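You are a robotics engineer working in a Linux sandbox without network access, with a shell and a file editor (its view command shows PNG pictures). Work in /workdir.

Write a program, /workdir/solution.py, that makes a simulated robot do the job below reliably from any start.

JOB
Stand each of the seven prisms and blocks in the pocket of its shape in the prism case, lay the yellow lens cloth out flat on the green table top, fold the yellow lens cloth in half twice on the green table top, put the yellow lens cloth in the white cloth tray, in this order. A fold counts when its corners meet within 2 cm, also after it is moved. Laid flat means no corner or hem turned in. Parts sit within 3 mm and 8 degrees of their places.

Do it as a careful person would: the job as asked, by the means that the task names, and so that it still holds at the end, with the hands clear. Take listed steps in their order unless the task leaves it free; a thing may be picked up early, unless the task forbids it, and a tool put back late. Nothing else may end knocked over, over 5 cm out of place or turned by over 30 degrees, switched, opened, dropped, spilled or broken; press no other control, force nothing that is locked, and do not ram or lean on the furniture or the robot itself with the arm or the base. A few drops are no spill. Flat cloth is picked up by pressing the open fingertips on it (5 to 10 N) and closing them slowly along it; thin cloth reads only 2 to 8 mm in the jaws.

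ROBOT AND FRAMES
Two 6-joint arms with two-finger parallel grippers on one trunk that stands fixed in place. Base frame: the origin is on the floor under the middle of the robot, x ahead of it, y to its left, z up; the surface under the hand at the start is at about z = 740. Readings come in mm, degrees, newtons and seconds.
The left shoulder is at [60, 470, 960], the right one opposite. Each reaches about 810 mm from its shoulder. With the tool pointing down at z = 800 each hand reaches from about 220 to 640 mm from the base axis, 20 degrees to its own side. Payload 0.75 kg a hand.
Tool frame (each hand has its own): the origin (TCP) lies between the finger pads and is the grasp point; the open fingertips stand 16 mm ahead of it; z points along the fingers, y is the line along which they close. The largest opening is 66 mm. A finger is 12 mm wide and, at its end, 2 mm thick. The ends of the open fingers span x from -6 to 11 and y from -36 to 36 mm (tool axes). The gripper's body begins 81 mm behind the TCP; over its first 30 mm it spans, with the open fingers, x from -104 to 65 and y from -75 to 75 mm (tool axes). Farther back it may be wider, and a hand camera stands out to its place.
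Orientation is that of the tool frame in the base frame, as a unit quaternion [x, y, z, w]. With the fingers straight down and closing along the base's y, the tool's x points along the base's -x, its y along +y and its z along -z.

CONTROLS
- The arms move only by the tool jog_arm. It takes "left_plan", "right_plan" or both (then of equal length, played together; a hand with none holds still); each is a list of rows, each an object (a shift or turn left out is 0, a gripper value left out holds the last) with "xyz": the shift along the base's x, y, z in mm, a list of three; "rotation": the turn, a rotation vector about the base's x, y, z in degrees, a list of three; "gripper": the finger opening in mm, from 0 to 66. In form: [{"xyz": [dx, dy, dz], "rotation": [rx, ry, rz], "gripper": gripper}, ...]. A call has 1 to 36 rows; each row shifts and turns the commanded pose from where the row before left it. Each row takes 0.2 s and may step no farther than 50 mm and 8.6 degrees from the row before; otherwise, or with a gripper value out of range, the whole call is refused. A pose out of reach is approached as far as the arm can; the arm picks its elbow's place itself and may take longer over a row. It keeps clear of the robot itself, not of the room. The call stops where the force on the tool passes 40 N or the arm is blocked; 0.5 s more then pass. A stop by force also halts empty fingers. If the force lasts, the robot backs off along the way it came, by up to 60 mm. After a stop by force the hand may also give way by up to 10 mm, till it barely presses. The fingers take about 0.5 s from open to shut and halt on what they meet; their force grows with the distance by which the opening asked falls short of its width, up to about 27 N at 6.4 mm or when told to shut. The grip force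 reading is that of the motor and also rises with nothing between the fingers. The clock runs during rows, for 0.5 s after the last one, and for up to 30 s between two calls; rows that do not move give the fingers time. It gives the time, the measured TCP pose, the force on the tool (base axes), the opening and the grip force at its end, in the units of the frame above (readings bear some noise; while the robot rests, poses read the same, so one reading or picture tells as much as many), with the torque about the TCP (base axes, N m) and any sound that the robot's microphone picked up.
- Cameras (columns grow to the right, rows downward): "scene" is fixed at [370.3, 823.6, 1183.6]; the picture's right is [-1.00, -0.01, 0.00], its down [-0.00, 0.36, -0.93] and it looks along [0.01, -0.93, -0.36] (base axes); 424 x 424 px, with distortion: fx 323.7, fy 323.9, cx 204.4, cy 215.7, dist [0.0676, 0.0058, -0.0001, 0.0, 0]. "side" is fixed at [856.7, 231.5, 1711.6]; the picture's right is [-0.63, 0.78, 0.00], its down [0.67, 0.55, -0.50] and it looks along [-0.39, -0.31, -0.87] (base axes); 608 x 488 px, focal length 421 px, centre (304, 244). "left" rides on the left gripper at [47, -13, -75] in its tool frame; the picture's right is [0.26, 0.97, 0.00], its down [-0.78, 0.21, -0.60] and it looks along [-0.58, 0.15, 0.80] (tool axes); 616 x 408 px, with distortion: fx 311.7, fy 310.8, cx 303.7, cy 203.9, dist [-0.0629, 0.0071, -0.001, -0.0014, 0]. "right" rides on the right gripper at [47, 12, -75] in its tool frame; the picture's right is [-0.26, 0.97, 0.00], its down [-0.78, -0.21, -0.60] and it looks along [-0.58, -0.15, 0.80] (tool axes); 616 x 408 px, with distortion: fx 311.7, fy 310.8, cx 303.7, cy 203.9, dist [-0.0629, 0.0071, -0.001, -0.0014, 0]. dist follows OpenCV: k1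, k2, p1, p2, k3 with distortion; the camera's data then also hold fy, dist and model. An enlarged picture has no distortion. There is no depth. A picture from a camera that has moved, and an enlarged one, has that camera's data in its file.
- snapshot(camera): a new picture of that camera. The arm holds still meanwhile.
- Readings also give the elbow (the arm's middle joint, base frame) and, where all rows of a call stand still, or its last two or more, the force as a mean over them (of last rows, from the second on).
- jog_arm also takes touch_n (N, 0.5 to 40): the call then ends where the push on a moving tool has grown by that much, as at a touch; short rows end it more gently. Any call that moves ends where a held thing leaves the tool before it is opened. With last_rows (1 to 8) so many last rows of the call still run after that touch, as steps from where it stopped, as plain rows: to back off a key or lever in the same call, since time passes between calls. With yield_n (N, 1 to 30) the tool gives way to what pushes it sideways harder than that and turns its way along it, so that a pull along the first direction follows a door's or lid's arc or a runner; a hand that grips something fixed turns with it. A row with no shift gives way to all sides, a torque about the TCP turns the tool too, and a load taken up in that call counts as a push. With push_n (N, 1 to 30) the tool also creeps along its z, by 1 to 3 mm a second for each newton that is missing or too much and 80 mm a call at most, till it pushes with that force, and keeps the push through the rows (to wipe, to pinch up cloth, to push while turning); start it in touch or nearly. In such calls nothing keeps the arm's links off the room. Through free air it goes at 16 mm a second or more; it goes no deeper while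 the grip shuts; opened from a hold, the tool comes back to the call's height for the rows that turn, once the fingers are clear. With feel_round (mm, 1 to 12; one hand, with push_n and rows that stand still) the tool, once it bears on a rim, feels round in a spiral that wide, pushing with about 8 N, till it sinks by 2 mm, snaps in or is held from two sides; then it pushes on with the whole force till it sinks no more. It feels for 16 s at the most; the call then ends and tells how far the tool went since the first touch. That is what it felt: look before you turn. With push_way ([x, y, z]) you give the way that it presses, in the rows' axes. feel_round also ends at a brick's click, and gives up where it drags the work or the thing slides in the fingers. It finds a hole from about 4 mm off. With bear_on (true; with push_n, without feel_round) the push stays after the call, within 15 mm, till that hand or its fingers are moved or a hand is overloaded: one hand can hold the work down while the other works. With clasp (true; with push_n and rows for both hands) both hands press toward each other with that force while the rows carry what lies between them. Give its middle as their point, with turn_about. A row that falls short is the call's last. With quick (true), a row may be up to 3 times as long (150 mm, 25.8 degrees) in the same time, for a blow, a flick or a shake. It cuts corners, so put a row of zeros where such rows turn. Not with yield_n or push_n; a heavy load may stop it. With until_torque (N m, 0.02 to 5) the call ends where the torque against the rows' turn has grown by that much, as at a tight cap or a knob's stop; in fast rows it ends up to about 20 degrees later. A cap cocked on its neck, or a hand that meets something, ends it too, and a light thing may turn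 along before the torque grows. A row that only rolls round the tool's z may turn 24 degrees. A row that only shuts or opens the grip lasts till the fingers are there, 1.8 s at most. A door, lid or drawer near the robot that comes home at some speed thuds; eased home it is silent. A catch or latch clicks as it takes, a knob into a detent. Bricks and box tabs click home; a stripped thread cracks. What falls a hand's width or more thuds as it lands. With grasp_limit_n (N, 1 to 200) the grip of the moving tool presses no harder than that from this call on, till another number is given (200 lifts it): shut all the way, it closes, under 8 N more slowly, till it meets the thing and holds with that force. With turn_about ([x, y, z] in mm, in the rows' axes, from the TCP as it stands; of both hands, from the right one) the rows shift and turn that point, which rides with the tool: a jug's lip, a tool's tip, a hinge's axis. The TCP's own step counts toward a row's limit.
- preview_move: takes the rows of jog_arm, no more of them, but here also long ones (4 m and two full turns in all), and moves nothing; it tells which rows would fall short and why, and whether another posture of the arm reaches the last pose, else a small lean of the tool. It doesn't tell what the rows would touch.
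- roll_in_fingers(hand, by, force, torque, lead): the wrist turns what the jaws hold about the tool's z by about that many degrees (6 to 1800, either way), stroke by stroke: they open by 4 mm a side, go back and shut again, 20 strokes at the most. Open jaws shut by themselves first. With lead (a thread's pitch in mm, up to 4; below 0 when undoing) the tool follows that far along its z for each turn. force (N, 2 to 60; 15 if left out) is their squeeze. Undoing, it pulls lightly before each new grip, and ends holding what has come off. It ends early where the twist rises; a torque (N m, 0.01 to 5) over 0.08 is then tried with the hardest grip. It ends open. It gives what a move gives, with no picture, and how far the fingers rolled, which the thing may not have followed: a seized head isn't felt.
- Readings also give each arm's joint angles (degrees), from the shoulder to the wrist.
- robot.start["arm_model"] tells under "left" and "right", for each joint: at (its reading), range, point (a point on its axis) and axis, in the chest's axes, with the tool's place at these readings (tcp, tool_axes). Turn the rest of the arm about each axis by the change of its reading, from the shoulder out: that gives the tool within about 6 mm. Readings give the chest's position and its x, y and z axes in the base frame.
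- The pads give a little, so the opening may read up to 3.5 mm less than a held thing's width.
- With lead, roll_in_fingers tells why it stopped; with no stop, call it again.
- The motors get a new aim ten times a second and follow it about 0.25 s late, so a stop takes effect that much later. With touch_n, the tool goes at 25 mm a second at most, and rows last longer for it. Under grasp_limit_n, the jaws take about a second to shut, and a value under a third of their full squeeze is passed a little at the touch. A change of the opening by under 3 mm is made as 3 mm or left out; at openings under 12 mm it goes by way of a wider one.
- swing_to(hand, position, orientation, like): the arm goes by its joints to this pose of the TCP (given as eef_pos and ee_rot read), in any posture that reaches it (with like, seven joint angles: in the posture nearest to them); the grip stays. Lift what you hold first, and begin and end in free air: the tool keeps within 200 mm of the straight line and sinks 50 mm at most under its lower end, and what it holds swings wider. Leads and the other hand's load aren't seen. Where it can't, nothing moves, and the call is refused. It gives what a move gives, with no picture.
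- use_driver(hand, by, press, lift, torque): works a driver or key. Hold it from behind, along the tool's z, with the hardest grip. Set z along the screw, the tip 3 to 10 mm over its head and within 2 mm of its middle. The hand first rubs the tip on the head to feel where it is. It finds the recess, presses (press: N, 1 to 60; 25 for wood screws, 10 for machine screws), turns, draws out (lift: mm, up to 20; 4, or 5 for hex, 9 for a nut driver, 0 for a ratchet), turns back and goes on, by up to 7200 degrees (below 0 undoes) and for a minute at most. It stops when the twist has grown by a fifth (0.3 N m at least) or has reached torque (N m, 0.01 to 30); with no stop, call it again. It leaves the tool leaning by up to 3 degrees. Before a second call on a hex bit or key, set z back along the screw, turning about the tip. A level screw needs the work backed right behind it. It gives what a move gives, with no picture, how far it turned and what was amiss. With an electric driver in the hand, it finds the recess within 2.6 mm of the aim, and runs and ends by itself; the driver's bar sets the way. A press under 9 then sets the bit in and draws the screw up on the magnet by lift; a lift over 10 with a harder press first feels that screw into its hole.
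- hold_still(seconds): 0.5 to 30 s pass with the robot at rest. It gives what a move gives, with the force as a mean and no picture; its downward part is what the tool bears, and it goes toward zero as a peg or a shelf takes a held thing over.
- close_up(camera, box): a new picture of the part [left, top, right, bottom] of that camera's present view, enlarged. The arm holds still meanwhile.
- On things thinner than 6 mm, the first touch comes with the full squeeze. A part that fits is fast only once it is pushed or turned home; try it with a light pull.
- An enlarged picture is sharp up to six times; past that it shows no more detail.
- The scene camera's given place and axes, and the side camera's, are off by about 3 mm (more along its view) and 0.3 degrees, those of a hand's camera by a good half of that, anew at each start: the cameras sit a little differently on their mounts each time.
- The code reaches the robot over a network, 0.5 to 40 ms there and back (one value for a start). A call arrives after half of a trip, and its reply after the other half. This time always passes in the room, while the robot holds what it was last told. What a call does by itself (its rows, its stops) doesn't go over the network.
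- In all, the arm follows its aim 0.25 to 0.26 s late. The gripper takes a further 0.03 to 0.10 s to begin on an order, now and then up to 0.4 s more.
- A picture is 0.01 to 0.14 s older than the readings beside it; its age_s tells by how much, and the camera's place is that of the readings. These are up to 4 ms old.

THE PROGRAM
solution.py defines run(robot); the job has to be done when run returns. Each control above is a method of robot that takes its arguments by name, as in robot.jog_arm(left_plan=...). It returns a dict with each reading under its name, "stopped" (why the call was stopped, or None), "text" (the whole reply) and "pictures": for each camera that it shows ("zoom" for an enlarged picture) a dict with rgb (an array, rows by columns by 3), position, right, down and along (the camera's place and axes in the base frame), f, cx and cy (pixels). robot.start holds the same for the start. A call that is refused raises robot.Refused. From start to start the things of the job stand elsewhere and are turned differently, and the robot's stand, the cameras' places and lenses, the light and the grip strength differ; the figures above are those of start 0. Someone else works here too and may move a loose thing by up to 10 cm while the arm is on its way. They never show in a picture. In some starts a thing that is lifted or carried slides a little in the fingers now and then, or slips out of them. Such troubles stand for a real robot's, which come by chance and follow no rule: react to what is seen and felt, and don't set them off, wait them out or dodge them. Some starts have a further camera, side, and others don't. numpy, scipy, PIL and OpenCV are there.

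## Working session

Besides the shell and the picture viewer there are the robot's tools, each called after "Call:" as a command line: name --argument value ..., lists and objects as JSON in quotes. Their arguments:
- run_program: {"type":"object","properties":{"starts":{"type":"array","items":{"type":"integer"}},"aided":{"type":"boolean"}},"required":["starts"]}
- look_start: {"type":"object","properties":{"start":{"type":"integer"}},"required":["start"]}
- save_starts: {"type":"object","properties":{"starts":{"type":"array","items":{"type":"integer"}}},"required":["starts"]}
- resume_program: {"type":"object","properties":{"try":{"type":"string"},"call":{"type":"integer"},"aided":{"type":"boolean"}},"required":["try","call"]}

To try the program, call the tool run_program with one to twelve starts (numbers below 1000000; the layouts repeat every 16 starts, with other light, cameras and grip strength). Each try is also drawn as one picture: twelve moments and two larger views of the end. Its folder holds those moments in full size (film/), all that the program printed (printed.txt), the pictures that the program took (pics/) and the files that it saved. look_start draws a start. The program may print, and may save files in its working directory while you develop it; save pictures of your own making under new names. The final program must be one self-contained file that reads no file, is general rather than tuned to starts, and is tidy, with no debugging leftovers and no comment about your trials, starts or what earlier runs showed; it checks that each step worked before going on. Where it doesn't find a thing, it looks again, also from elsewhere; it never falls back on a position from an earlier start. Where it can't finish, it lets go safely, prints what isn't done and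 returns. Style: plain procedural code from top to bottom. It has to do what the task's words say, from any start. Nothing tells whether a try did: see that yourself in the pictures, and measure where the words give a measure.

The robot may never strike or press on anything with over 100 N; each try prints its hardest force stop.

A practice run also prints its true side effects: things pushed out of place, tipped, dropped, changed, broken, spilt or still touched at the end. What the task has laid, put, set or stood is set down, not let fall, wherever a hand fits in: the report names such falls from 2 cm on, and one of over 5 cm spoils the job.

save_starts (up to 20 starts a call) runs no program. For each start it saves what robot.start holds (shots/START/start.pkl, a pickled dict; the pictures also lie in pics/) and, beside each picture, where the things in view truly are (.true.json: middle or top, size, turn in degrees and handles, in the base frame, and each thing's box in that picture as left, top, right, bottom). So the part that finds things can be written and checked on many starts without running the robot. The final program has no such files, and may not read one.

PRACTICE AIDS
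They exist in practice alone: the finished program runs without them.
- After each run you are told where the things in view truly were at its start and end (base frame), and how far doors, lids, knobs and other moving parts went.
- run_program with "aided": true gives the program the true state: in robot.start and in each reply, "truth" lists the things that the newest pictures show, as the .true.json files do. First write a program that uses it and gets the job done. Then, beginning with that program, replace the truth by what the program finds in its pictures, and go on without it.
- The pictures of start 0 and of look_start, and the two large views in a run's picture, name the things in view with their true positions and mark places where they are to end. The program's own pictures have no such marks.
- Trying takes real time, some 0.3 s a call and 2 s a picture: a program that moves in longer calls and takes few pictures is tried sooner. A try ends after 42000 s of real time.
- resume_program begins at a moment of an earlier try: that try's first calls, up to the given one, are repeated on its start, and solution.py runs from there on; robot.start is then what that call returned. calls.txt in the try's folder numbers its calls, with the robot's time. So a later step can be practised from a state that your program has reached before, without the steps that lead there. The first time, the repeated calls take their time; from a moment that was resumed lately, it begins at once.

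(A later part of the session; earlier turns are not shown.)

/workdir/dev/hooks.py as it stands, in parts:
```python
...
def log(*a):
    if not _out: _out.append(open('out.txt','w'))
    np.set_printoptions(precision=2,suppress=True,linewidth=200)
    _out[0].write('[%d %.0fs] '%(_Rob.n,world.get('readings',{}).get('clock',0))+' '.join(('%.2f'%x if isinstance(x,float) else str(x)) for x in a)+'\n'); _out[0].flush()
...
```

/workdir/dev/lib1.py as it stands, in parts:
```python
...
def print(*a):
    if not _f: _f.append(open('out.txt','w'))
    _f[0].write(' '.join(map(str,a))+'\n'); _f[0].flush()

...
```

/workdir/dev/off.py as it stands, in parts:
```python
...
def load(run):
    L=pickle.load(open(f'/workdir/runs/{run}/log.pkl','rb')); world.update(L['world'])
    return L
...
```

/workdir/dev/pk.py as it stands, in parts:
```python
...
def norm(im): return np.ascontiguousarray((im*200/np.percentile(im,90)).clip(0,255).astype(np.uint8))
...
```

```bash
cd /workdir && cat src/60_handle.py
```

```text
# ---------------------------------------------------------------- handling the prisms, with the left hand

CARRY_Z = TABLE_Z + 47.0
# The face of the robot's own platform, with the margin that the arms keep from it.
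PLATFORM = np.array([[183.0, y, z] for y in range(-800, 800, 12) for z in range(836, 745, -15)])
# Ways to pinch a prism: the heading along which the fingers close, a point of that line, and how unsteady it is.
PINCHES = {
    "triangular prism": [(angle, (0, 0), 0.0) for angle in (30, 90, 150)],
    "half round block": [(90, (0, 0), 0.0), (0, (0, -12.0), 60.0)],
    "right angle prism": [(45, (0, 0), 0.0), (0, (0, -16.0), 30.0), (90, (-16.0, 0), 30.0), (135, (0, 0), 90.0)],
    "oblong block": [(0, (0, 0), 0.0), (90, (0, 0), 3.0)],
    "round rod lens": [(angle, (0, 0), 0.0) for angle in range(0, 180, 15)],
    "splitter cube": [(0, (0, 0), 0.0), (90, (0, 0), 0.0)],
    "trapezoid prism": [(90, (0, 0), 0.0), (33, (-7.0, 0), 40.0), (147, (7.0, 0), 40.0), (0, (0, -10.0), 120.0)],
}


def end_swap(name):
    """The half turn that swaps a prism's ends and leaves its shape as it is: every shape has a mirror line."""
    return np.zeros(3), to_matrix(180.0 * bearing(45.0 if name == "right angle prism" else 90.0))


def righted(name, pose):
    return pose if pose[1][2, 2] >= 0 else compose(pose, end_swap(name))


def is_lying(pose):
    return abs(pose[1][2, 2]) < 0.7


def seat(name, yaw=0.0):
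    """Pose of a prism that stands in its pocket."""
    return compose(world["case"], (lifted(POCKETS[name], PRISM_LENGTH / 2 - POCKET_DEPTH), turn(2, yaw)))


def shifted(pose, by):
    return pose[0] + by, pose[1]


def obstacles(but):
    """Points on all that stands about, except for the prism `but`."""
    poses = dict(world["loose"], **{name: seat(name) for name in world["seated"]})
    points = [apply(pose, wire_frame(name, 4.0)[0]) for name, pose in poses.items() if name != but]
    lid = grid_on(-CASE_HALF, CASE_HALF + 0.1, 7.0, 0.0).reshape(-1, 3)
    return np.concatenate(points + [apply(world["case"], lid), PLATFORM])


def across(name, angle, point):
    """Middle and width of a prism along a closing direction."""
    extent = (OUTLINES[name] - point) @ bearing(angle)[:2]
    return lifted(point, 0.0) + bearing(angle) * (extent.max() + extent.min()) / 2, np.ptp(extent)


def upright_holds(name):
    """Holds on a prism's upper half: (the tool's pose in the prism's frame, width, cost)."""
    for (angle, point, unsteady), side, lean in itertools.product(
            PINCHES[name], (-90, 90), (0, 12, -12, 24, -24, 34, -34, 44)):
        middle, width = across(name, angle, point)
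        R = pointing(angle + side, lean)
        under = 5.0 * R[2, 2] - 6.5 * abs(R[2, 0])
        yield (middle - UP * under - 11.0 * R[:, 2], R), width, unsteady + 0.5 * abs(lean)


def any_holds(name, pose):
    """Holds on a prism that lies or leans. The slanting ones let a quarter turn about the closing line stand it up."""
    down = -pose[1][2]
    floor = max(apply(pose, corners_of(name))[:, 2].min(), FOAM_Z if over_case(pose[0]) else TABLE_Z)
    lines = [(bearing(angle), *across(name, angle, point), unsteady) for angle, point, unsteady in PINCHES[name]]
    lines = [line for line in lines if abs(line[0] @ down) < 0.3] + [(UP, centroid(name), PRISM_LENGTH, 0.0)]
    for (axis, middle, width, unsteady), side, lean in itertools.product(
            lines, (1, -1), (0, 20, -20, 35, -36, -39, -42, 48, 51, 54)):
        ahead = unit(down - (down @ axis) * axis)
        R = np.c_[np.cross(side * axis, ahead), side * axis, ahead] @ turn(1, -lean)
        hold = (middle - 10.0 * R[:, 2], R)
        lack = max(0.0, floor + 2.5 - lowest_point(compose(pose, hold), width))
        if lack < 5.0 and abs(axis @ down) < 0.55:
            yield shifted(hold, -lack * down), width, unsteady + 3.0 * lack + 0.1 * abs(lean)


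def strain(pose, gape, points, retreat):
    """How awkward a pose of the tool is, or None if it or the way back from it is out of reach or cramped."""
    q, back = posture_for("left", pose), posture_for("left", shifted(pose, retreat))
    if q is None or back is None or np.abs(q - back).max() > 50.0 or lowest_point(pose, gape) < TABLE_Z - 1.5:
        return None
    points = points[np.abs(points - pose[0]).max(axis=1) < 170.0]
    room = min(clearance(way, gape, points[points[:, 2] > FOAM_Z + 1.0]) for way in (pose, shifted(pose, retreat / 2)))
    if room < 3.0 or clearance(pose, gape, points) < 1.5 or apply(pose, BODY_CORNERS)[:, 2].min() < TABLE_Z + 15.0:
        return None
    bent = max(0.0, 50.0 - q[2]) + max(0.0, 35.0 - q[4]) + 0.1 * abs(q[3]) + 0.03 * abs(q[5])
    return 3.0 * max(0.0, 10.0 - room) + bent


def best_transfer(name, pose, holds, goals):
    """The best way to take a prism from `pose` to one of the poses `goals`: (cost, hold, width, goal), or None."""
    points, best = obstacles(name), None
    for hold, width, cost in sorted(holds, key=lambda option: option[2]):
        if best and cost > best[0]:
            break
        grasp = compose(pose, hold)
        cost += 60.0 * sum(np.all(np.less(gap(grasp, missed), (12.0, 25.0))) for missed in world["missed"])
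        taking = strain(grasp, min(width + 14.0, 66.0), points, -45.0 * grasp[1][:, 2])
        for goal in goals if taking is not None else []:
            leaving = strain(compose(goal, hold), width + 8.0, points, 40.0 * UP)
            if leaving is not None and (best is None or cost + taking + leaving < best[0]):
                best = (cost + taking + leaving, hold, width, goal)
    return best


def seats(name):
    return [seat(name, yaw) for yaw in range(0, 360, PERIODS.get(name, 360))]


def close_look(spot, tilt, side):
    """An enlarged picture of the surroundings of a spot; None if the hand cannot get there."""
    outward = heading(spot - world["left"]["shoulder"])
    q = viewpoint("left", spot, 200.0, sight_line(outward + side, tilt), (300, 130))
    return look("left", box_corners(spot, [36, 36, 20])) if q is not None and swing("left", q, grip=66.0) else None


def shows(view, spot):
    pixel = project(view, spot)
    return inside(view, pixel, 15.0) and not finger_mask(view)[int(pixel[1]), int(pixel[0])]


def over_case(point, margin=0.0):
    return bool(np.all(np.abs(apply(inverse(world["case"]), point)[:2]) < CASE_HALF[:2] + margin))


def examine(spots, views):
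    """Tell which of the missing prisms rest at these spots, looking closer where the views leave doubt."""
    for spot in spots:
        names = [name for name in OUTLINES if name not in world["seated"] and name not in world["loose"]]
        known = list(world["loose"].values()) + [seat(name) for name in world["seated"]]
        if not names or any(np.linalg.norm((pose[0] - spot)[:2]) < 17.0 for pose in known):
            continue
        floors = [FOAM_Z - POCKET_DEPTH, FOAM_Z - 3.0] if over_case(spot) else [TABLE_Z]
        share, seeing = 0.0, [view for view in views if shows(view, spot)]
        for closer in (False, True):
            if closer and share < 0.65:
                seeing = [view for view in (close_look(spot, *way) for way in ((5, 0), (32, 60), (32, -60))) if view]
            if share < 0.65 and len(seeing) > 1:
                share, name, pose = max((identify(seeing, spot, names, z) for z in floors), key=lambda fit: fit[0])
        if share > 0.6:
            world["loose"][name] = righted(name, pose)


def look_at_case(side=0.0, tilt=15.0):
    """Find the case anew and look at it with the left hand. Gives the picture, or None."""
    for searched in (False, True):
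        if searched and not locate_case():
            break
        away = world["case"][0] - world["left"]["shoulder"]
        q = viewpoint("left", world["case"][0], 280.0, sight_line(heading(away) + side, tilt), (300, 150))
        if q is not None and swing("left", q, grip=66.0):
            view = look("left")
            fit = sight_case(view)
            if fit:
                world["case"] = level(fit[0])
                return view
    return None


def survey():
    """Look over the left arm's part of the table until all loose prisms are found."""
    world["loose"], views = {}, [view for view in [look_at_case()] if view]
    rounds = [[(340, 130, -90), (350, 330, -90), (350, 480, 90), (420, 250, 90), (400, 330, 0)],
              [(330, 30, -45), (480, 80, -90), (520, 300, 0), (500, 520, 90), (340, 620, 90), (330, 300, 45)],
              [(400, -80, -60), (620, 150, -45), (650, 400, 0), (600, 620, 45), (420, 700, 60)]]
    for places in rounds:
        for x, y, roll in places:
            q = viewpoint("left", np.array([x, y, TABLE_Z]), 310.0, sight_line(roll, 12.0), (300, 170), roll)
            if q is not None and swing("left", q, grip=66.0):
                views.append(look("left"))
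        world["surveyed"] = views
        spots = [spot for spot in glass_spots(views, TABLE_Z + 16.0) if spot[0] > 225.0 and not over_case(spot, -5.0)]
        examine(spots + [spot for spot in glass_spots(views, FOAM_Z + 13.0) if over_case(spot, 10.0)], views)
        if len(world["loose"]) + len(world["seated"]) == len(OUTLINES):
            break


def free_spots(name, near):
    """A few places on the bare table with room for a prism and the hand round it, the handiest first."""
    grid, views = grid_on((260, -60), (620, 700), 5.0, TABLE_Z), world["surveyed"]
    share, count = share_seen(views, [table_and_glass(view)[0] for view in views], grid)
    bare = np.pad((share > 0.6) & (count > 0.5), 1)
    room = np.minimum(ndimage.distance_transform_edt(bare)[1:-1, 1:-1] * 5.0 + 25.0,
                      cKDTree(obstacles(name)[:, :2]).query(grid[..., :2])[0])
    reach = np.linalg.norm((grid - world["left"]["shoulder"])[..., :2], axis=2)
    way = np.linalg.norm(grid - near, axis=2)
    merit, spots = np.minimum(room, 100.0) - 0.15 * np.abs(reach - 430.0) - 0.05 * way - 1e3 * (room < 55.0), []
    while len(spots) < 5 and merit.max() > -500.0:
        spots.append(grid[np.unravel_index(merit.argmax(), merit.shape)])
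        merit[np.linalg.norm(grid - spots[-1], axis=2) < 60.0] = -1e3
    return spots


def on_table(name, spot, ways):
    """Poses of a prism that touches the table at a spot, oriented in these ways and turned all round."""
    return [(spot - UP * (corners_of(name) @ way[2]).min(), turn(2, yaw) @ way)
            for way in ways for yaw in range(0, 360, 30)]


def rests_at(name, spot, upright):
    """Poses in which a prism rests on the table at a spot: on either end, or else on its broad sides."""
    if upright:
        ways = [np.eye(3), end_swap(name)[1]]
    else:
        ends = np.array([OUTLINES[name], np.roll(OUTLINES[name], -1, axis=0)]) - centroid(name)[:2]
        footing = np.abs((ends * unit(ends[1] - ends[0])).sum(axis=2)).min(axis=0)
        downs = side_normals(name)[footing > 0.5 * footing.max()]
        ways = [np.array([UP, np.cross(UP, down), -down]) for down in downs[::max(1, len(downs) // 8)]]
    return on_table(name, spot, ways)


def tipping_transfer(name, pose, holds, spot):
    """A transfer that takes a prism by its ends and leans it so far that it settles on one of them; or None."""
    transfers = []
    for hold, width, cost in holds:
        footing = ((corners_of(name) - centroid(name)) @ hold[1][:, 2]).max()
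        if abs(hold[1][2, 1]) > 0.9 and footing > 17.0:
            goals = on_table(name, spot, [pointing(0.0) @ turn(0, side * 50.0) @ hold[1].T for side in (1, -1)])
            transfers.append(best_transfer(name, pose, [(hold, width, cost - 3.0 * footing)], goals))
    return min(filter(None, transfers), key=lambda option: option[0], default=None)


def way_round(name, pose, spots, may_lie=True):
    """A transfer to the bare table from which a prism can go into its pocket, or at least be stood up; or None."""
    holds = any_holds(name, pose) if pose[1][2, 2] < 0.9 else upright_holds(name)
    holds, fallback = [hold for hold in holds if best_transfer(name, pose, [hold], [pose])], None
    for upright in (True, False):
        for spot in spots:
            transfers = [best_transfer(name, pose, holds, [goal]) for goal in rests_at(name, spot, upright)]
            for transfer in sorted(filter(None, transfers), key=lambda option: option[0])[:8]:
                goal = righted(name, transfer[3])
                if not may_lie or (best_transfer(name, goal, upright_holds(name), seats(name)) if upright
                                   else way_round(name, goal, spots[:2], False)):
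                    return transfer
                fallback = fallback or (transfer if upright else None)
        for spot in spots:
            fallback = fallback or tipping_transfer(name, pose, holds, spot)
        if fallback or not may_lie:
            return fallback
    return None


def holding():
    return opening("left") > 8.0 and world["readings"]["left_gripper_force"] > 4.0


def pick(name, hold, width):
    """Take a loose prism and lift it. Gives its pose in the tool's frame, or None if that failed."""
    pose, gape = world["loose"][name], min(width + 14.0, 66.0)
    grasp = compose(pose, hold)
    q = posture_for("left", shifted(grasp, -45.0 * grasp[1][:, 2]))
    if q is None or not swing("left", q, floor=CARRY_Z + 15.0, grip=66.0):
        return None
    patch = patch_of(look("left", box_corners(pose[0], [30, 30, 18])), pose[0], 0.25)
    above = FOAM_Z if over_case(pose[0]) else -np.inf
    pose, share = track_prism([patch], name, pose, 4.0, (0.1, 0.1, 2.0, 0.4, 0.4, 0.03), above)
    grasp = compose(pose, hold)
    if share < 0.6 or not move({"left": [shifted(grasp, -20.0 * grasp[1][:, 2])]}, 15.0, {"left": gape}):
        return None
    move({"left": [shifted(grasp, -4.0 * grasp[1][:, 2])]}, 6.0)
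    settle({"left": grasp}, 0.9, 5)
    world["missed"].append(grasp)
    if gap(tool("left"), grasp)[0] > 5.0:
        move({"left": [shifted(tool("left"), -45.0 * grasp[1][:, 2])]}, 15.0)
        return None
    held = compose(inverse(tool("left")), pose)
    held[0][1] -= compose(inverse(tool("left")), grasp)[0][1]
    set_grips({"left": width - 2.0}, 3)
    set_grips({"left": 0.0})
    del world["loose"][name]
    raise_load(name, held)
    if not holding():
        return None
    world["missed"].pop()
    return held


def raise_load(name, held):
    lack = CARRY_Z - lowest_point(tool("left"), opening("left"), apply(held, corners_of(name)))
    move({"left": [shifted(tool("left"), lack * UP)]}, 15.0)


def carry(name, held, goal):
    """Take the held prism to a place at carrying height over `goal`. Tells whether it got there."""
    over = compose(shifted(goal, (CARRY_Z - apply(goal, corners_of(name))[:, 2].min()) * UP), inverse(held))
    q = posture_for("left", over, margin=0.5)
    return q is not None and swing("left", q, CARRY_Z, 30.0, load=apply(held, corners_of(name))) and holding()


def see_held(view, name, held, above=-np.inf):
    """The pose of the held prism in the tool's frame as a picture shows it, or None."""
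    pose = compose(tool("left"), held)
    patch = patch_of(view, pose[0], 0.16, 42.0)
    for reach, slack in ((3.0, 1.0), (8.0, 0.3)):
        fit, share = track_prism([patch], name, pose, reach, slack * np.array([0.3, 0.3, 0.6, 0.1, 0.1, 0.03]), above)
        if share > 0.55 and holding():
            return compose(inverse(tool("left")), fit)
    return None


def see_pocket(view, name, held):
    """Fit the case round a pocket, in a picture taken with its prism in the hand. Tells whether that worked."""
    hidden = hidden_mask(view, [(name, compose(tool("left"), held))])
    for reach, spread, length in ((3.0, (1.5, 1.5, 0.3, 0.1, 0.1, 0.7), 60.0), (12.0, (6, 6, 1, 0.3, 0.3, 3), 120.0)):
        fit = track_case(view, level(world["case"]), reach, hidden, spread, POCKETS[name])
        if fit and fit[2] > length:
            world["case"] = fit[0]
            return True
    return False


def let_go(by=10.0):
    set_grips({"left": opening("left") + by}, 2)
    move({"left": [shifted(tool("left"), 45.0 * UP)]}, 12.0)


def set_down(name, held, goal):
    """Set the held prism on the table at `goal` and see how it rests. Tells whether it got there."""
    if not carry(name, held, goal):
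        return False
    held = see_held(look("left"), name, held) or held
    for pose in (compose(goal, inverse(held)), tool("left")):
        height = apply(compose(pose, held), corners_of(name))[:, 2].min() - TABLE_Z
        if move({"left": [shifted(pose, (5.0 - height) * UP)]}, 10.0):
            break
    move({"left": [shifted(tool("left"), -7.0 * UP)]}, 2.0)
    if 0.5 < abs(goal[1][2, 2]) < 0.9:
        set_grips({"left": 58.0}, 6)
        move({"left": [shifted(tool("left"), -35.0 * unit(lifted(tool("left")[1][:, 2], 0.0)))]}, 5.0)
    let_go(16.0)
    examine([lifted(apply(goal, centroid(name)), TABLE_Z + 15.0)], [])
    return True


def put_aside(name, held):
    """Get the held prism out of the hand: onto the bare table or, failing that, straight down."""
    points = obstacles(name)
    for upright, spot in itertools.product((True, False), free_spots(name, tool("left")[0])):
        costs = [(strain(compose(goal, inverse(held)), opening("left") + 10.0, points, 40.0 * UP), goal)
                 for goal in rests_at(name, spot, upright)]
        costs = [(cost + 0.2 * gap(goal, compose(tool("left"), held))[1], goal) for cost, goal in costs if cost is not None]
        if not holding() or costs and set_down(name, held, min(costs, key=lambda option: option[0])[1]):
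            return
    floor = FOAM_Z if over_case(tool("left")[0], 15.0) else TABLE_Z
    move({"left": [shifted(tool("left"), (floor - apply(compose(tool("left"), held), corners_of(name))[:, 2].min()) * UP)]}, 5.0)
    let_go(16.0)


def misplacement(name, pose, goal):
    """How far the corners of a prism's foot are, at worst, from being right over those of `goal`."""
    foot = corners_of(name)[:len(OUTLINES[name])]
    if name == "round rod lens":
        foot = foot.mean(axis=0, keepdims=True)
    return np.linalg.norm((apply(pose, foot) - apply(goal, foot))[:, :2], axis=1).max()


def insert(name, held, yaw):
    """Stand the held prism in its pocket. Gives None when it is in, else its last known pose in the tool's frame."""
    def lower_to(height, speed):
        return move({"left": [compose(shifted(seat(name, yaw), (POCKET_DEPTH + height) * UP), inverse(held))]}, speed)

    def height_now():
        return compose(tool("left"), held)[0][2] - seat(name)[0][2] - POCKET_DEPTH

    def measure():
        nonlocal held
        view = look("left")
        seen = see_held(view, name, held, FOAM_Z + 0.5)
        held = seen or held
        return seen is not None and see_pocket(view, name, held)

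    if not (carry(name, held, seat(name, yaw)) and measure()):
        if not (holding() and locate_case() and carry(name, held, seat(name, yaw)) and measure()):
            return held
    for _ in range(6):
        if not (lower_to(5.0, 10.0) and measure() or lower_to(25.0, 10.0) and measure() and lower_to(5.0, 10.0)):
            break
        for tries in range(14):
            lower_to(2.0, 5.0)
            if misplacement(name, compose(tool("left"), held), seat(name, yaw)) < 0.4 + 0.04 * tries:
                break
        lower_to(-5.0, 2.0)
        if height_now() < -2.2:
            lower_to(-POCKET_DEPTH, 3.0)
            lower_to(-POCKET_DEPTH - 4.0, 2.0)
            held = see_held(look("left"), name, held, FOAM_Z + 0.5) or held
            if height_now() < 2.5 - POCKET_DEPTH and holding():
                let_go()
                return None
    raise_load(name, held)
    return held


def check_seats():
    """Look at the case from three sides and keep as seated only the prisms that stand right in their pockets."""
    views = [view for view in (look_at_case(*way) for way in ((-60, 30), (60, 30), (0, 10))) if view]
    for name, yaw in list(world["seated"].items()):
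        goal = seat(name, yaw)
        patches = [patch_of(view, goal[0]) for view in views if shows(view, goal[0])]
        pose, share = track_prism(patches, name, goal, 4.0, above=FOAM_Z + 1.0)
        if share < 0.5 or gap(pose, goal)[0] > 3.5 or pose[1][2, 2] < np.cos(np.radians(6.0)):
            del world["seated"][name]


def next_transfer():
    """The prism to move next, its transfer, and whether that ends in the pocket. Far pockets come first."""
    names = sorted(world["loose"], key=lambda name: (
        not over_case(world["loose"][name][0]), -np.linalg.norm(seat(name)[0] - world["left"]["shoulder"])))
    for name in names:
        pose = world["loose"][name]
        transfer = None if is_lying(pose) else best_transfer(name, pose, upright_holds(name), seats(name))
        if transfer:
            return name, transfer, True
    for name in names:
        transfer = way_round(name, world["loose"][name], free_spots(name, world["loose"][name][0]))
        if transfer:
            return name, transfer, False
    return None, None, False


def stand_prisms():
    """Bring all prisms into their pockets. Tells whether they are seen to stand there."""
    for _ in range(30):
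        if len(world["seated"]) == len(OUTLINES):
            check_seats()
            if len(world["seated"]) == len(OUTLINES):
                return True
        if not world["loose"]:
            survey()
        name, transfer, final = next_transfer()
        held = transfer and pick(name, *transfer[1:3])
        if held and final:
            yaw = heading((world["case"][1].T @ transfer[3][1])[:, 0])
            held = insert(name, held, yaw)
            world["case"] = level(world["case"])
            if held is None:
                world["seated"][name] = yaw
                continue
        elif held and set_down(name, held, transfer[3]) and name in world["loose"]:
            continue
        if held and holding():
            put_aside(name, held)
        world["loose"] = {}
    return False
```

```bash
cd /workdir && cat dev/fr.sh; ls; ls runs 2>/dev/null | tail -3; dev/fr.sh 104 "REL (seen|landed|let go|trod)|RES (fold1|fold2|stowed)" | cut -c1-170 | head -150
```

```text
cd /workdir; date; for r in runs/$1*; do echo "== ${r#runs/}"; (grep -q "CHECKPOINT flat" $r/out.txt && sed -n '/CHECKPOINT flat/,$p' $r/out.txt || cat $r/out.txt) | grep -E "${2:-REL|PINCH|lying|FAILED|Trace|STOP|RES [es]| fold |verdict False}" | sed -E "s/^\[([0-9]+) [0-9]+s\] +/\1 /; s/RE[LS] //; s/'//g; s/\.0+\b//g; s/np.float64//g; s/array//g; s/([0-9]\.[0-9])[0-9]+/\1/g; s/PINCH (.) ([a-z])[a-z]+ ([0-9]+) off .* open /P\1\2\3 /; s/([0-9])\.([] ,])/\1\2/g; s/ +/ /g; s/\[ /[/g; s/(max [0-9]+) .*/\1/; s/, /,/g" | cut -c1-150; done
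__pycache__
dev
pics
runs
shots
solution.py
src
src_old
src_v2
src_v3
src_v4
src_v5
start0
v
104_start41
104_start46
104_start47
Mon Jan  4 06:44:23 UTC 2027
== 104_start32
191 seen |l 1:+2 -6 z8 |r 0:-5 +7 z6
197 landed |l 1:+3 +0 z11 2:+35 +6 z9 |r 0:-6 +6 z7 3:+22 -5 z5
203 let go |l 1:-13 -1 z8 2:-3 +2 z7 |r 0:-4 +1 z6 3:+25 -8 z11
213 trod |l 1:-12 -1 z8 2:-3 +3 z7 |r 0:-11 -5 z7 3:-5 -11 z17
217 fold1 max 291
262 seen |l |r 1:-6 +6 z4 2:+0 +8 z9
268 landed |l |r 0:+28 -10 z10 1:-6 -3 z3 2:+1 -2 z11 3:+12 +1 z31
274 let go |l |r 0:+6 -19 z7 1:-5 -10 z0 2:+0 -8 z3 3:-8 -9 z0
291 trod |l |r 0:-41 -17 z11 1:-38 -16 z0 2:-38 -16 z1 3:-38 -14 z1
296 fold2 max 11
333 stowed max 21
== 104_start33
181 seen |l 3:-3 -9 z0 |r 2:+3 -5 z0
187 landed |l 0:+24 -6 z15 3:-1 -8 z0 |r 1:+21 -12 z16 2:-2 -7 z1
193 let go |l 0:+5 -4 z12 3:-2 -7 z0 |r 1:+9 -12 z3 2:-5 -8 z0
204 trod |l 0:-3 -2 z7 3:-5 -6 z0 |r 1:+0 -13 z1 2:-2 -9 z0
211 fold1 max 290
246 seen |l |r 0:+5 +0 z7 3:+3 -4 z0
252 landed |l |r 0:+1 +2 z8 1:+35 -1 z11 2:+38 -6 z6 3:-1 -3 z0
258 let go |l |r 0:+0 -1 z4 1:+13 +2 z12 2:+18 -6 z17 3:-1 -4 z0
275 trod |l |r 0:-27 -3 z2 1:-25 -4 z10 2:-30 -2 z18 3:-26 -8 z0
280 fold2 max 19
317 stowed max 18
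== 104_start34
146 seen |l 1:+3 -1 z0 |r 2:+0 +2 z0
152 landed |l 0:+32 -5 z3 1:+6 -16 z0 |r 2:+2 +4 z0 3:+18 +1 z19
158 let go |l 0:+5 -7 z16 1:-11 -10 z0 |r 2:+7 -3 z0 3:+9 -8 z0
168 trod |l 0:-10 +1 z11 1:-6 -10 z0 |r 2:-4 -10 z0 3:-6 -15 z0
175 fold1 max 297
251 seen |l |r 0:+1 +13 z11 1:+2 +5 z0
257 landed |l |r 0:-10 +3 z13 1:-9 -5 z0 2:+47 +6 z11 3:+40 -2 z6
263 let go |l |r 0:-14 -3 z10 1:-12 -11 z0 2:+41 +4 z13 3:+20 -8 z25
280 trod |l |r 0:-29 -14 z10 1:-30 -21 z0 2:-4 -23 z11 3:-16 -19 z20
285 fold2 max 28
322 stowed max 33
== 104_start35
194 seen |l 1:-2 +2 z0 |r 0:-3 -2 z0
200 landed |l 1:-8 +1 z2 2:+19 -5 z13 |r 0:-5 -3 z0 3:+24 -7 z9
206 let go |l 1:-12 +1 z0 2:-5 -2 z5 |r 0:-4 -4 z0 3:+16 -7 z9
217 trod |l 1:-12 +7 z0 2:-11 +7 z1 |r 0:-7 -5 z0 3:-5 -8 z9
224 fold1 max 295
260 seen |l |r 1:-3 -2 z0 2:-3 -2 z1
265 landed |l |r 0:+28 -8 z13 1:-5 -9 z0 2:-5 -9 z1 3:+15 +4 z33
271 let go |l |r 0:+8 -16 z8 1:-5 -15 z0 2:-4 -16 z1 3:-2 -12 z1
289 trod |l |r 0:-46 -24 z15 1:-46 -23 z0 2:-47 -25 z0 3:-47 -21 z0
294 fold2 max 15
331 stowed max 13
== 104_start36
167 seen |l 1:-6 -9 z6 |r 2:-3 -5 z2
173 landed |l 0:+16 -5 z14 1:-5 -5 z7 |r 2:-16 -21 z3 3:+15 -14 z19
179 let go |l 0:-2 +2 z17 1:-9 -6 z7 |r 2:-17 -17 z1 3:+4 -4 z1
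190 trod |l 0:-13 +6 z1 1:-11 -9 z5 |r 2:-9 -15 z3 3:+2 +1 z1
197 fold1 max 286
240 seen |l |r 0:+0 +6 z1 1:-2 -6 z5
246 landed |l |r 0:-2 +4 z1 1:-4 -7 z0 2:+22 -11 z23 3:+19 -19 z20
252 let go |l |r 0:-3 -10 z0 1:-5 -21 z0 2:-6 -22 z3 3:-2 -35 z1
270 trod |l |r 0:-12 -17 z0 1:-12 -28 z0 2:-29 -21 z0 3:-13 -46 z0
275 fold2 max 30
312 stowed max 35
== 104_start37
288 seen |l 1:-9 +1 z1 |r 0:-8 -13 z0
294 landed |l 1:-5 +2 z1 2:+20 +6 z7 |r 0:-18 -17 z0 3:+21 -8 z10
300 let go |l 1:-5 +4 z3 2:+1 +6 z4 |r 0:-17 -16 z0 3:+8 -9 z15
311 trod |l 1:-8 +7 z1 2:-8 +7 z3 |r 0:-19 -16 z0 3:-13 -14 z8
318 fold1 max 287
387 seen |l |r 1:-8 -9 z1 2:-7 -8 z2
393 landed |l |r 0:+23 -16 z16 1:-10 -10 z1 2:-10 -8 z3 3:+21 -22 z19
399 let go |l |r 0:+6 -10 z12 1:-9 -10 z0 2:-9 -10 z3 3:+3 -19 z10
417 trod |l |r 0:-40 -7 z8 1:-43 -15 z0 2:-43 -14 z1 3:-41 -17 z2
422 fold2 max 12
459 stowed max 13
== 104_start38
158 seen |l 0:-5 +2 z2 |r 1:-4 -5 z0
164 landed |l 0:-8 +5 z3 3:+17 +10 z14 |r 1:-1 +0 z0 2:+26 -5 z7
170 let go |l 0:-10 +5 z1 3:+12 +6 z19 |r 1:+1 +0 z0 2:+3 -14 z0
181 trod |l 0:-12 +7 z0 3:-10 +10 z9 |r 1:+3 -1 z0 2:-7 -16 z0
188 fold1 max 287
281 fold2 max 284
== 104_start39
== 104_start40
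194 seen |l 0:+0 -7 z7 |r 1:+0 -2 z0
200 landed |l 0:-5 +0 z1 3:+24 +2 z6 |r 1:+4 -2 z0 2:+31 -1 z17
206 let go |l 0:-5 -3 z0 3:+12 -4 z10 |r 1:+0 -5 z0 2:+5 -5 z12
217 trod |l 0:-7 -1 z0 3:-4 +1 z8 |r 1:-6 -5 z0 2:-5 -5 z10
224 fold1 max 291
260 seen |l |r 0:-1 -3 z0 3:+5 +3 z8
266 landed |l |r 0:-1 -4 z0 1:+37 -7 z10 2:+23 +12 z31 3:+4 -1 z10
272 let go |l |r 0:-1 -4 z0 1:+30 -10 z18 2:-1 -8 z4 3:+4 -2 z9
289 trod |l |r 0:-34 -11 z0 1:-34 -15 z16 2:-42 -22 z0 3:-33 -6 z10
294 fold2 max 20
331 stowed max 26
== 104_start41
291 seen |l 3:+1 +1 z0 |r 2:-4 +2 z0
297 landed |l 0:+24 +9 z6 3:+4 +5 z0 |r 1:+22 +0 z8 2:-5 +0 z5
303 let go |l 0:+9 +8 z6 3:-2 +3 z0 |r 1:+12 -3 z10 2:-9 -1 z2
314 trod |l 0:+1 +10 z6 3:-1 +2 z0 |r 1:-4 -9 z7 2:-10 -6 z0
321 fold1 max 294
357 seen |l |r 0:-1 +10 z5 3:-5 +5 z0
363 landed |l |r 0:-3 +6 z8 1:+28 -1 z15 2:+35 -3 z5 3:-8 +2 z0
369 let go |l |r 0:+1 -8 z5 1:+13 -12 z12 2:+27 -15 z17 3:-3 -11 z0
387 trod |l |r 0:-45 -22 z2 1:-44 -24 z7 2:-32 -25 z20 3:-46 -23 z0
392 fold2 max 24
427 stowed max 28
== 104_start46
237 seen |l 0:+0 -2 z6 |r 3:-1 -1 z3
243 landed |l 0:-5 +2 z4 1:+24 +4 z7 |r 2:+18 -5 z19 3:+0 -1 z3
249 let go |l 0:-17 -4 z5 1:+7 -5 z10 |r 2:+6 -6 z2 3:+3 -7 z1
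260 trod |l 0:-15 -4 z3 1:-5 -4 z11 |r 2:-7 -13 z2 3:-6 -13 z1
267 fold1 max 289
303 seen |l |r 0:-1 +1 z3 1:+10 +0 z11
309 landed |l |r 0:+0 +10 z4 1:+10 +13 z13 2:+29 +5 z16 3:+32 +3 z12
315 let go |l |r 0:-1 +10 z3 1:+6 +10 z8 2:+5 -2 z13 3:+20 +7 z13
332 trod |l |r 0:-34 +0 z1 1:-31 -1 z4 2:-34 -12 z5 3:-32 +0 z10
337 fold2 max 13
374 stowed max 25
== 104_start47
231 seen |l 0:-5 +1 z7 |r 3:-7 +3 z0
237 landed |l 0:-5 +11 z10 1:+27 +6 z4 |r 2:+14 -2 z19 3:-8 +0 z0
243 let go |l 0:-29 +6 z4 1:+2 -4 z10 |r 2:+4 -7 z4 3:-4 -6 z0
253 trod |l 0:-21 +2 z2 1:+0 -6 z12 |r 2:-5 -2 z4 3:-8 -3 z0
260 fold1 max 293
303 seen |l |r 0:-7 +4 z2 1:+13 -3 z13
309 landed |l |r 0:-5 +6 z1 1:+12 +2 z11 2:+13 -4 z28 3:+27 -1 z7
315 let go |l |r 0:-4 -13 z0 1:+10 -17 z8 2:+0 -30 z14 3:+25 -11 z12
332 trod |l |r 0:-44 -21 z0 1:-40 -26 z3 2:-50 -39 z1 3:-43 -16 z12
337 fold2 max 26
374 stowed max 25
```

```bash
cd /workdir && cat dev/pk.py; python3 - <<'E'
import pickle
d=pickle.load(open('runs/104_start32/log.pkl','rb'))
print(d['truth']['yellow lens cloth'])
print([ (v['n'],v.get('result')) for v in d['views'] if v.get('result')])
print({k:v[0] for k,v in d['ckpt'].items()})
E
ls runs/104_start32 | head -20; tail -30 runs/104_start32/printed.txt | cut -c1-400
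```

```text
# pk.py cols w ckpt runs : top view of the packet and zooms before a checkpoint
exec(open('/workdir/dev/off.py').read())
ims=[]
def norm(im): return np.ascontiguousarray((im*200/np.percentile(im,90)).clip(0,255).astype(np.uint8))
for run in sys.argv[4:]:
    L=load(run)
    if sys.argv[3] not in L['ckpt']: continue
    n=L['ckpt'][sys.argv[3]][0]; vs=[v for v in L['views'] if n-4<v['n']<=n]
    for v in [v for v in vs if v['tag']=='watch'][-1:]+[v for v in vs if v['tag']=='film:zoom'][-2:]:
        d=dec(v); T=np.array(v['truth']['yellow lens cloth']['own_corners'],float); c=T.mean(0)
        c,h=(c+[-70,70,0],110) if v['tag']=='watch' else (c+[-15,15,0],48)
        g=grid_on(c-h,c+h,h/200,747.).transpose(1,0,2)[::-1,::-1]
        im=norm(sample(d['rgb'],project(d,g)))
        for k,p in enumerate(on_plane(d,project(d,T),747.)):
            if v['tag']!='watch': cv2.putText(im,str(k),(int((c[1]+h-p[1])*200/h)-4,int((c[0]+h-p[0])*200/h)+4),0,.45,(255,0,0),1)
        cv2.putText(im,run.split('start')[1]+v['camera'][0],(3,24),0,.8,(255,0,255),2); ims.append(im)
show(ims,int(sys.argv[1]),int(sys.argv[2]))
{'name': 'yellow lens cloth', 'centre': [379.0, -446.0, 747.0], 'corners': [[310.0, -525.0, 755.0], [455.0, -510.0, 745.0], [437.0, -369.0, 748.0], [292.0, -384.0, 745.0]], 'top_z': 766.0, 'own_corners': [[446.0, -386.0, 754.0], [437.0, -369.0, 745.0], [437.0, -369.0, 748.0], [439.0, -373.0, 748.0]], 'lies_open': 0.27}
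[(169, 'flat'), (172, 'brought'), (217, 'fold1'), (247, 'brought'), (296, 'fold2'), (314, 'tow'), (317, 'tow'), (320, 'tow'), (323, 'tow'), (326, 'tow'), (333, 'stowed'), (342, 'end')]
{'cal': 53, 'w0': 55, 'w1': 79, 'w2': 109, 'w3': 126, 'flat': 169, 'brought1': 172, 'strip': 217, 'brought2': 247, 'packet': 296, 'stowed': 333}
calls.txt
film
film.png
log.pkl
out.txt
pics
printed.txt
solution.py
None
```

```bash
cd /workdir && cat dev/off.py; cat > dev/lay.py <<'E'
# lay.py NNN : corner offsets per layer (u outward from the last fold, v outward from the first, z), relative to the bottom corner
import sys,glob,pickle,numpy as np
rows={}
for pre in sys.argv[1:]:
  for r in sorted(glob.glob('/workdir/runs/%s*'%pre)):
    try: L=pickle.load(open(r+'/log.pkl','rb'))
    except Exception: continue
    R={}
    for v in L['views']:
        if v.get('result'): R[v['result']]=v['truth'].get('yellow lens cloth'); R.setdefault('all',[]).append((v['result'],R[v['result']]))
    if 'fold2' not in R: print(r[-11:],'-'); continue
    br=[t for k,t in R['all'] if k=='brought']
    C=lambda t:np.array(t['own_corners'])
    b1=[C(t) for t in br if t['lies_open']>0.8][-1]; b2=C(br[-1])
    up1=b1[:,0]<b1[:,0].mean(); up2=b2[:,0]<b2[:,0].mean()
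    order=[int(np.flatnonzero(m)[0]) if m.any() else 0 for m in (~up1&~up2,up1&~up2,up1&up2,~up1&up2)]
    s=r[-11:]
    d=b2[order[1]]-b2[order[0]]; e=b2[order[2]]-b2[order[3]]
    s+=' strip 2:%+3d%+3d%3d 3:%+3d%+3d%3d'%(d[0],-d[1],d[2],-e[0],-e[1],e[2])
    for k in ('fold2','stowed'):
        if k not in R: continue
        T=C(R[k]); Q=np.array(R[k]['corners'])[:,:2]; a=Q[1]-Q[0]; a=np.degrees(np.arctan2(a[1],a[0])); a=np.radians((a+45)%90-45)
        M=np.array([[np.cos(a),np.sin(a),0],[np.sin(a),-np.cos(a),0],[0,0,1]]); D=(T[order[1:]]-T[order[0]])@M.T
        m=np.linalg.norm(T[:,None]-T[None],axis=2).max(); m2=np.linalg.norm(T[:,None,:2]-T[None,:,:2],axis=2).max()
        s+=' | %s %2d/%2d'%(k[0],m,m2)+''.join('  %+3d%+3d%3d'%tuple(x) for x in D.round())
        if m<45: rows.setdefault(k,[]).append(D.ravel())
    print(s)
for k,v in rows.items(): print(k,'mean',np.mean(v,0).round().reshape(3,3).tolist(),'sd',np.std(v,0).round().reshape(3,3).tolist())
E
python3 dev/lay.py 103 104 | cut -c1-200
```

```text
import glob,pickle,sys,time,json
import os; os.path.exists("/workdir/v/a.png") and os.remove("/workdir/v/a.png")
exec(''.join(open(f).read() for f in sorted(glob.glob('/workdir/src/*.py'))))
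np.set_printoptions(precision=2,suppress=True,linewidth=200)
class Fake:
    def __init__(s,n): s.start=pickle.load(open(f'/workdir/shots/{n%16}/start.pkl','rb'))
def truth0(n): return {t['name']:t for t in json.load(open(f'/workdir/shots/{n%16}/pics/000_side.true.json'))['things']}
def load(run):
    L=pickle.load(open(f'/workdir/runs/{run}/log.pkl','rb')); world.update(L['world'])
    return L
def dec(v): return dict(v,rgb=cv2.imdecode(v['rgb'],1).astype(np.float32))
def show(ims,cols,w=None,fn='/workdir/v/a.png'):
    ims=[np.clip(i,0,255).astype(np.uint8) for i in ims]; ims=[np.dstack([i]*3) if i.ndim==2 else i for i in ims]
    w=w or 1800//cols; h=int(w*ims[0].shape[0]/ims[0].shape[1]); o=[]
    for im in ims:
        s=min(w/im.shape[1],h/im.shape[0]); im=cv2.resize(im,None,fx=s,fy=s,interpolation=cv2.INTER_AREA)[:h,:w]; b=np.zeros((h,w,3),np.uint8); b[:im.shape[0],:im.shape[1]]=im; o.append(b)
    while len(o)%cols: o.append(np.zeros((h,w,3),np.uint8))
    cv2.imwrite(fn,np.vstack([np.hstack(o[i:i+cols]) for i in range(0,len(o),cols)])[:,:,::-1])
def draw_prism(im,view,name,pose,col=(255,0,0)):
    fr=wire_frame(name,1.5); w=edges_in_sight(fr,apply(inverse(pose),view['pose'][0]))
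    for p in project(view,apply(pose,fr[0][w>0])): cv2.circle(im,(int(p[0]*8),int(p[1]*8)),6,col,-1,cv2.LINE_AA,3)
    return im
def u8(v): return np.ascontiguousarray(np.clip(v['rgb'],0,255).astype(np.uint8))
103_start32 strip 2:-12 -7 -3 3: -4-57  3 | f 110/110   -7 -7 -4  -24-107 -5  -18 +1  3 | s 120/119  -12 -4  0  -18-110-10  -21 +9  8
103_start33 strip 2: -5 -6 10 3: -1 -3  6 | f 20/15   -5 -6  8   -7 -2  7  -15 -4 14 | s 27/26   -2-21  3   +6-11 18   -6 +5 13
103_start34 -
103_start35 strip 2: +5 -9  4 3: -4-10  2 | f 28/28   +2-11 -4  +10-27  1   +0 -5  8
103_start36 strip 2: -6-17 14 3: +0 -7 -4 | f 15/14   -1-10  6   -2 -6  6  -12 +0  2
103_start37 strip 2: -4 +1  2 3: -4-13  7 | f 29/28   -2 -1  1  -23 -9 16  -27 -8  5 | s 31/31   +9 -9  7  +23-21 -3   +6-18  7
103_start38 -
103_start39 strip 2: -6-14  1 3: +2 -5 -2 | f 20/19   -3-15  1   -8 -3  2  -18 -7  7
103_start40 strip 2: -5 -7  6 3: +3 -3  7 | f 19/18   -3 -4  2   +8-12  2  -10 -8 10 | s 36/36  +11 +4 10  +22 +3 11   -8+25 12
103_start41 strip 2: -5-25  5 3: -3 -4  2 | f 45/43   -3-26  6   -1-32  4  -20-39 11 | s 63/62   +9-43  7   +9-62  9   -4-15 18
103_start46 strip 2:-17 -9  8 3: -5 -1  0 | f 17/14   -6 +0  5  -11-10  1  -12 -9  9 | s 32/31   +3-13  6  -15-21-11  -22 +7  1
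103_start47 strip 2: -2 -3  1 3:-16 -7 13 | f 18/17   +7 +0  0  -10 +0  1   -7 -4 10 | s 33/11  +10 +4 -4   +1 -3  2   +2 +6 28
104_start32 strip 2: -5 -3  5 3: -9 -2 11 | f 11/ 4   +0 +0  1   -3 +1  1   +1 +2 11 | s 21/19   +0 +1  3   +2 +4  3   +7+18  9
104_start33 strip 2: -5 +1  7 3: -3 +0  1 | f 19/ 7   -3 +4  2   -3 +2 10   -2 +7 18 | s 17/12   +1 +2  5   -7 +7 10   +3+12 13
104_start34 strip 2: -6 +6 11 3: -8-13  1 | f 28/26   -7 +3 10   -9-11 20  -13-23 11 | s 33/31   +4 +6 10   -7+16 19   -8+31 11
104_start35 strip 2: -1 +0  1 3: -3 -1  9 | f 15/ 4   +2 +0  0   -1 +2  0   +0 -1 15 | s 12/10   -2 -3  0   +1 -1  0   +2 +7  8
104_start36 strip 2:-10+11 -4 3: +6-23 -3 | f 30/30   -7 +8  0  +13-13  0   +8+16  0 | s 34/34   +6+17 -4   -9 +3  1  +21+18 -4
104_start37 strip 2: -2 +0  2 3: +1 -3  6 | f 11/10   -1 +0  1   +0 -3  2   -8 +2  8 | s 13/11   +0 +2  1   -3 -5  1   +5 +4  7
104_start38 -
104_start39 -
104_start40 strip 2: -6 +0  8 3: +0 -2 11 | f 20/17   -4 +1 10  +13 +0  0   +4 -2 16 | s 25/23   -1 +4 10   -5-11  0   -4+12 12
104_start41 strip 2: -7 +1  6 3: -6 -3  6 | f 24/13   -1 +0  2   +0 -2  7   -5-13 20 | s 27/22   +0 +1  2   -1 +3  8   -7+21 17
104_start46 strip 2: -7 -8  8 3: +2 -2  0 | f 12/12   +0 -3  3  +10 -7  4   -1 -2  9 | s 24/24   -5 +2  5   -8 -3  8   -1+20  6
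104_start47 strip 2:-11-17 11 3: +3 -6  4 | f 26/23   +2 -6  3  +18 -4  1   -5 +3 12 | s 25/25   -7 +0  6   -5 -9 10   -1+16 13
fold2 mean [[-2.0, -2.0, 3.0], [-0.0, -6.0, 4.0], [-7.0, -3.0, 10.0]] sd [[4.0, 5.0, 4.0], [10.0, 7.0, 6.0], [8.0, 8.0, 5.0]]
stowed mean [[2.0, -0.0, 4.0], [-0.0, -3.0, 5.0], [-1.0, 12.0, 10.0]] sd [[5.0, 8.0, 4.0], [10.0, 10.0, 8.0], [9.0, 11.0, 7.0]]
```

```bash
cd /workdir; cat dev/fm.py
```

```text
# fm.py cols width run:from:to[:cam] ... : film frames of several runs
exec(open('/workdir/dev/off.py').read())
import os; os.path.exists("/workdir/v/a.png") and os.remove("/workdir/v/a.png")
ims=[]
for arg in sys.argv[3:]:
    run,a,b,*cam=arg.split(':'); L=load(run)
    if not a.isdigit(): a=L['ckpt'][a][0]
    if not b.isdigit(): b=L['ckpt'][b][0] if b in L['ckpt'] else 9999
    for v in L['views']:
        v['tag']=v['tag'] if str(v['tag']).startswith('film:') or len(cam)<2 else 'film:'+str(v['tag'])
        if str(v['tag']).startswith('film:') and int(a)<=v['n']<=int(b) and (not cam or v['camera'][0] in cam[0]) and (len(cam)<2 or v['tag'][5:] in cam[1].split(',')):
            d=dec(v); im=d['rgb']; im=np.ascontiguousarray((im*170/np.percentile(im,85)).clip(0,255).astype(np.uint8))
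            for k,p in enumerate(v['truth'].get('yellow lens cloth',{}).get('own_corners',[])):
                u=project(d,np.array(p,float))
                if np.abs(u).max()<3000: cv2.circle(im,(int(u[0]),int(u[1])),3,(255,0,0),-1)
            if im.shape[0]==im.shape[1]: h=len(im); im=np.ascontiguousarray(im[int(.15*h):int(.81*h)])
            cv2.putText(im,'%s %d %s'%(run.split('start')[1],v['n'],v['tag'][5:]),(3,24),0,.9,(255,0,255),2); ims.append(im)
show(ims,int(sys.argv[1]),int(sys.argv[2]))
```

```bash
cd /workdir && python3 dev/fm.py 5 380 "104_start41:brought2:packet:s:landed,let go,step" "104_start32:brought2:packet:s:landed,let go,step" "104_start46:brought2:packet:s:landed,let go,step" "104_start34:brought2:packet:s:landed,let go,step" "104_start41:packet:stowed:s:let go" "104_start32:packet:stowed:s:let go" "104_start46:packet:stowed:s:let go" "104_start34:packet:stowed:s:let go"
```

```text
(no output)
```

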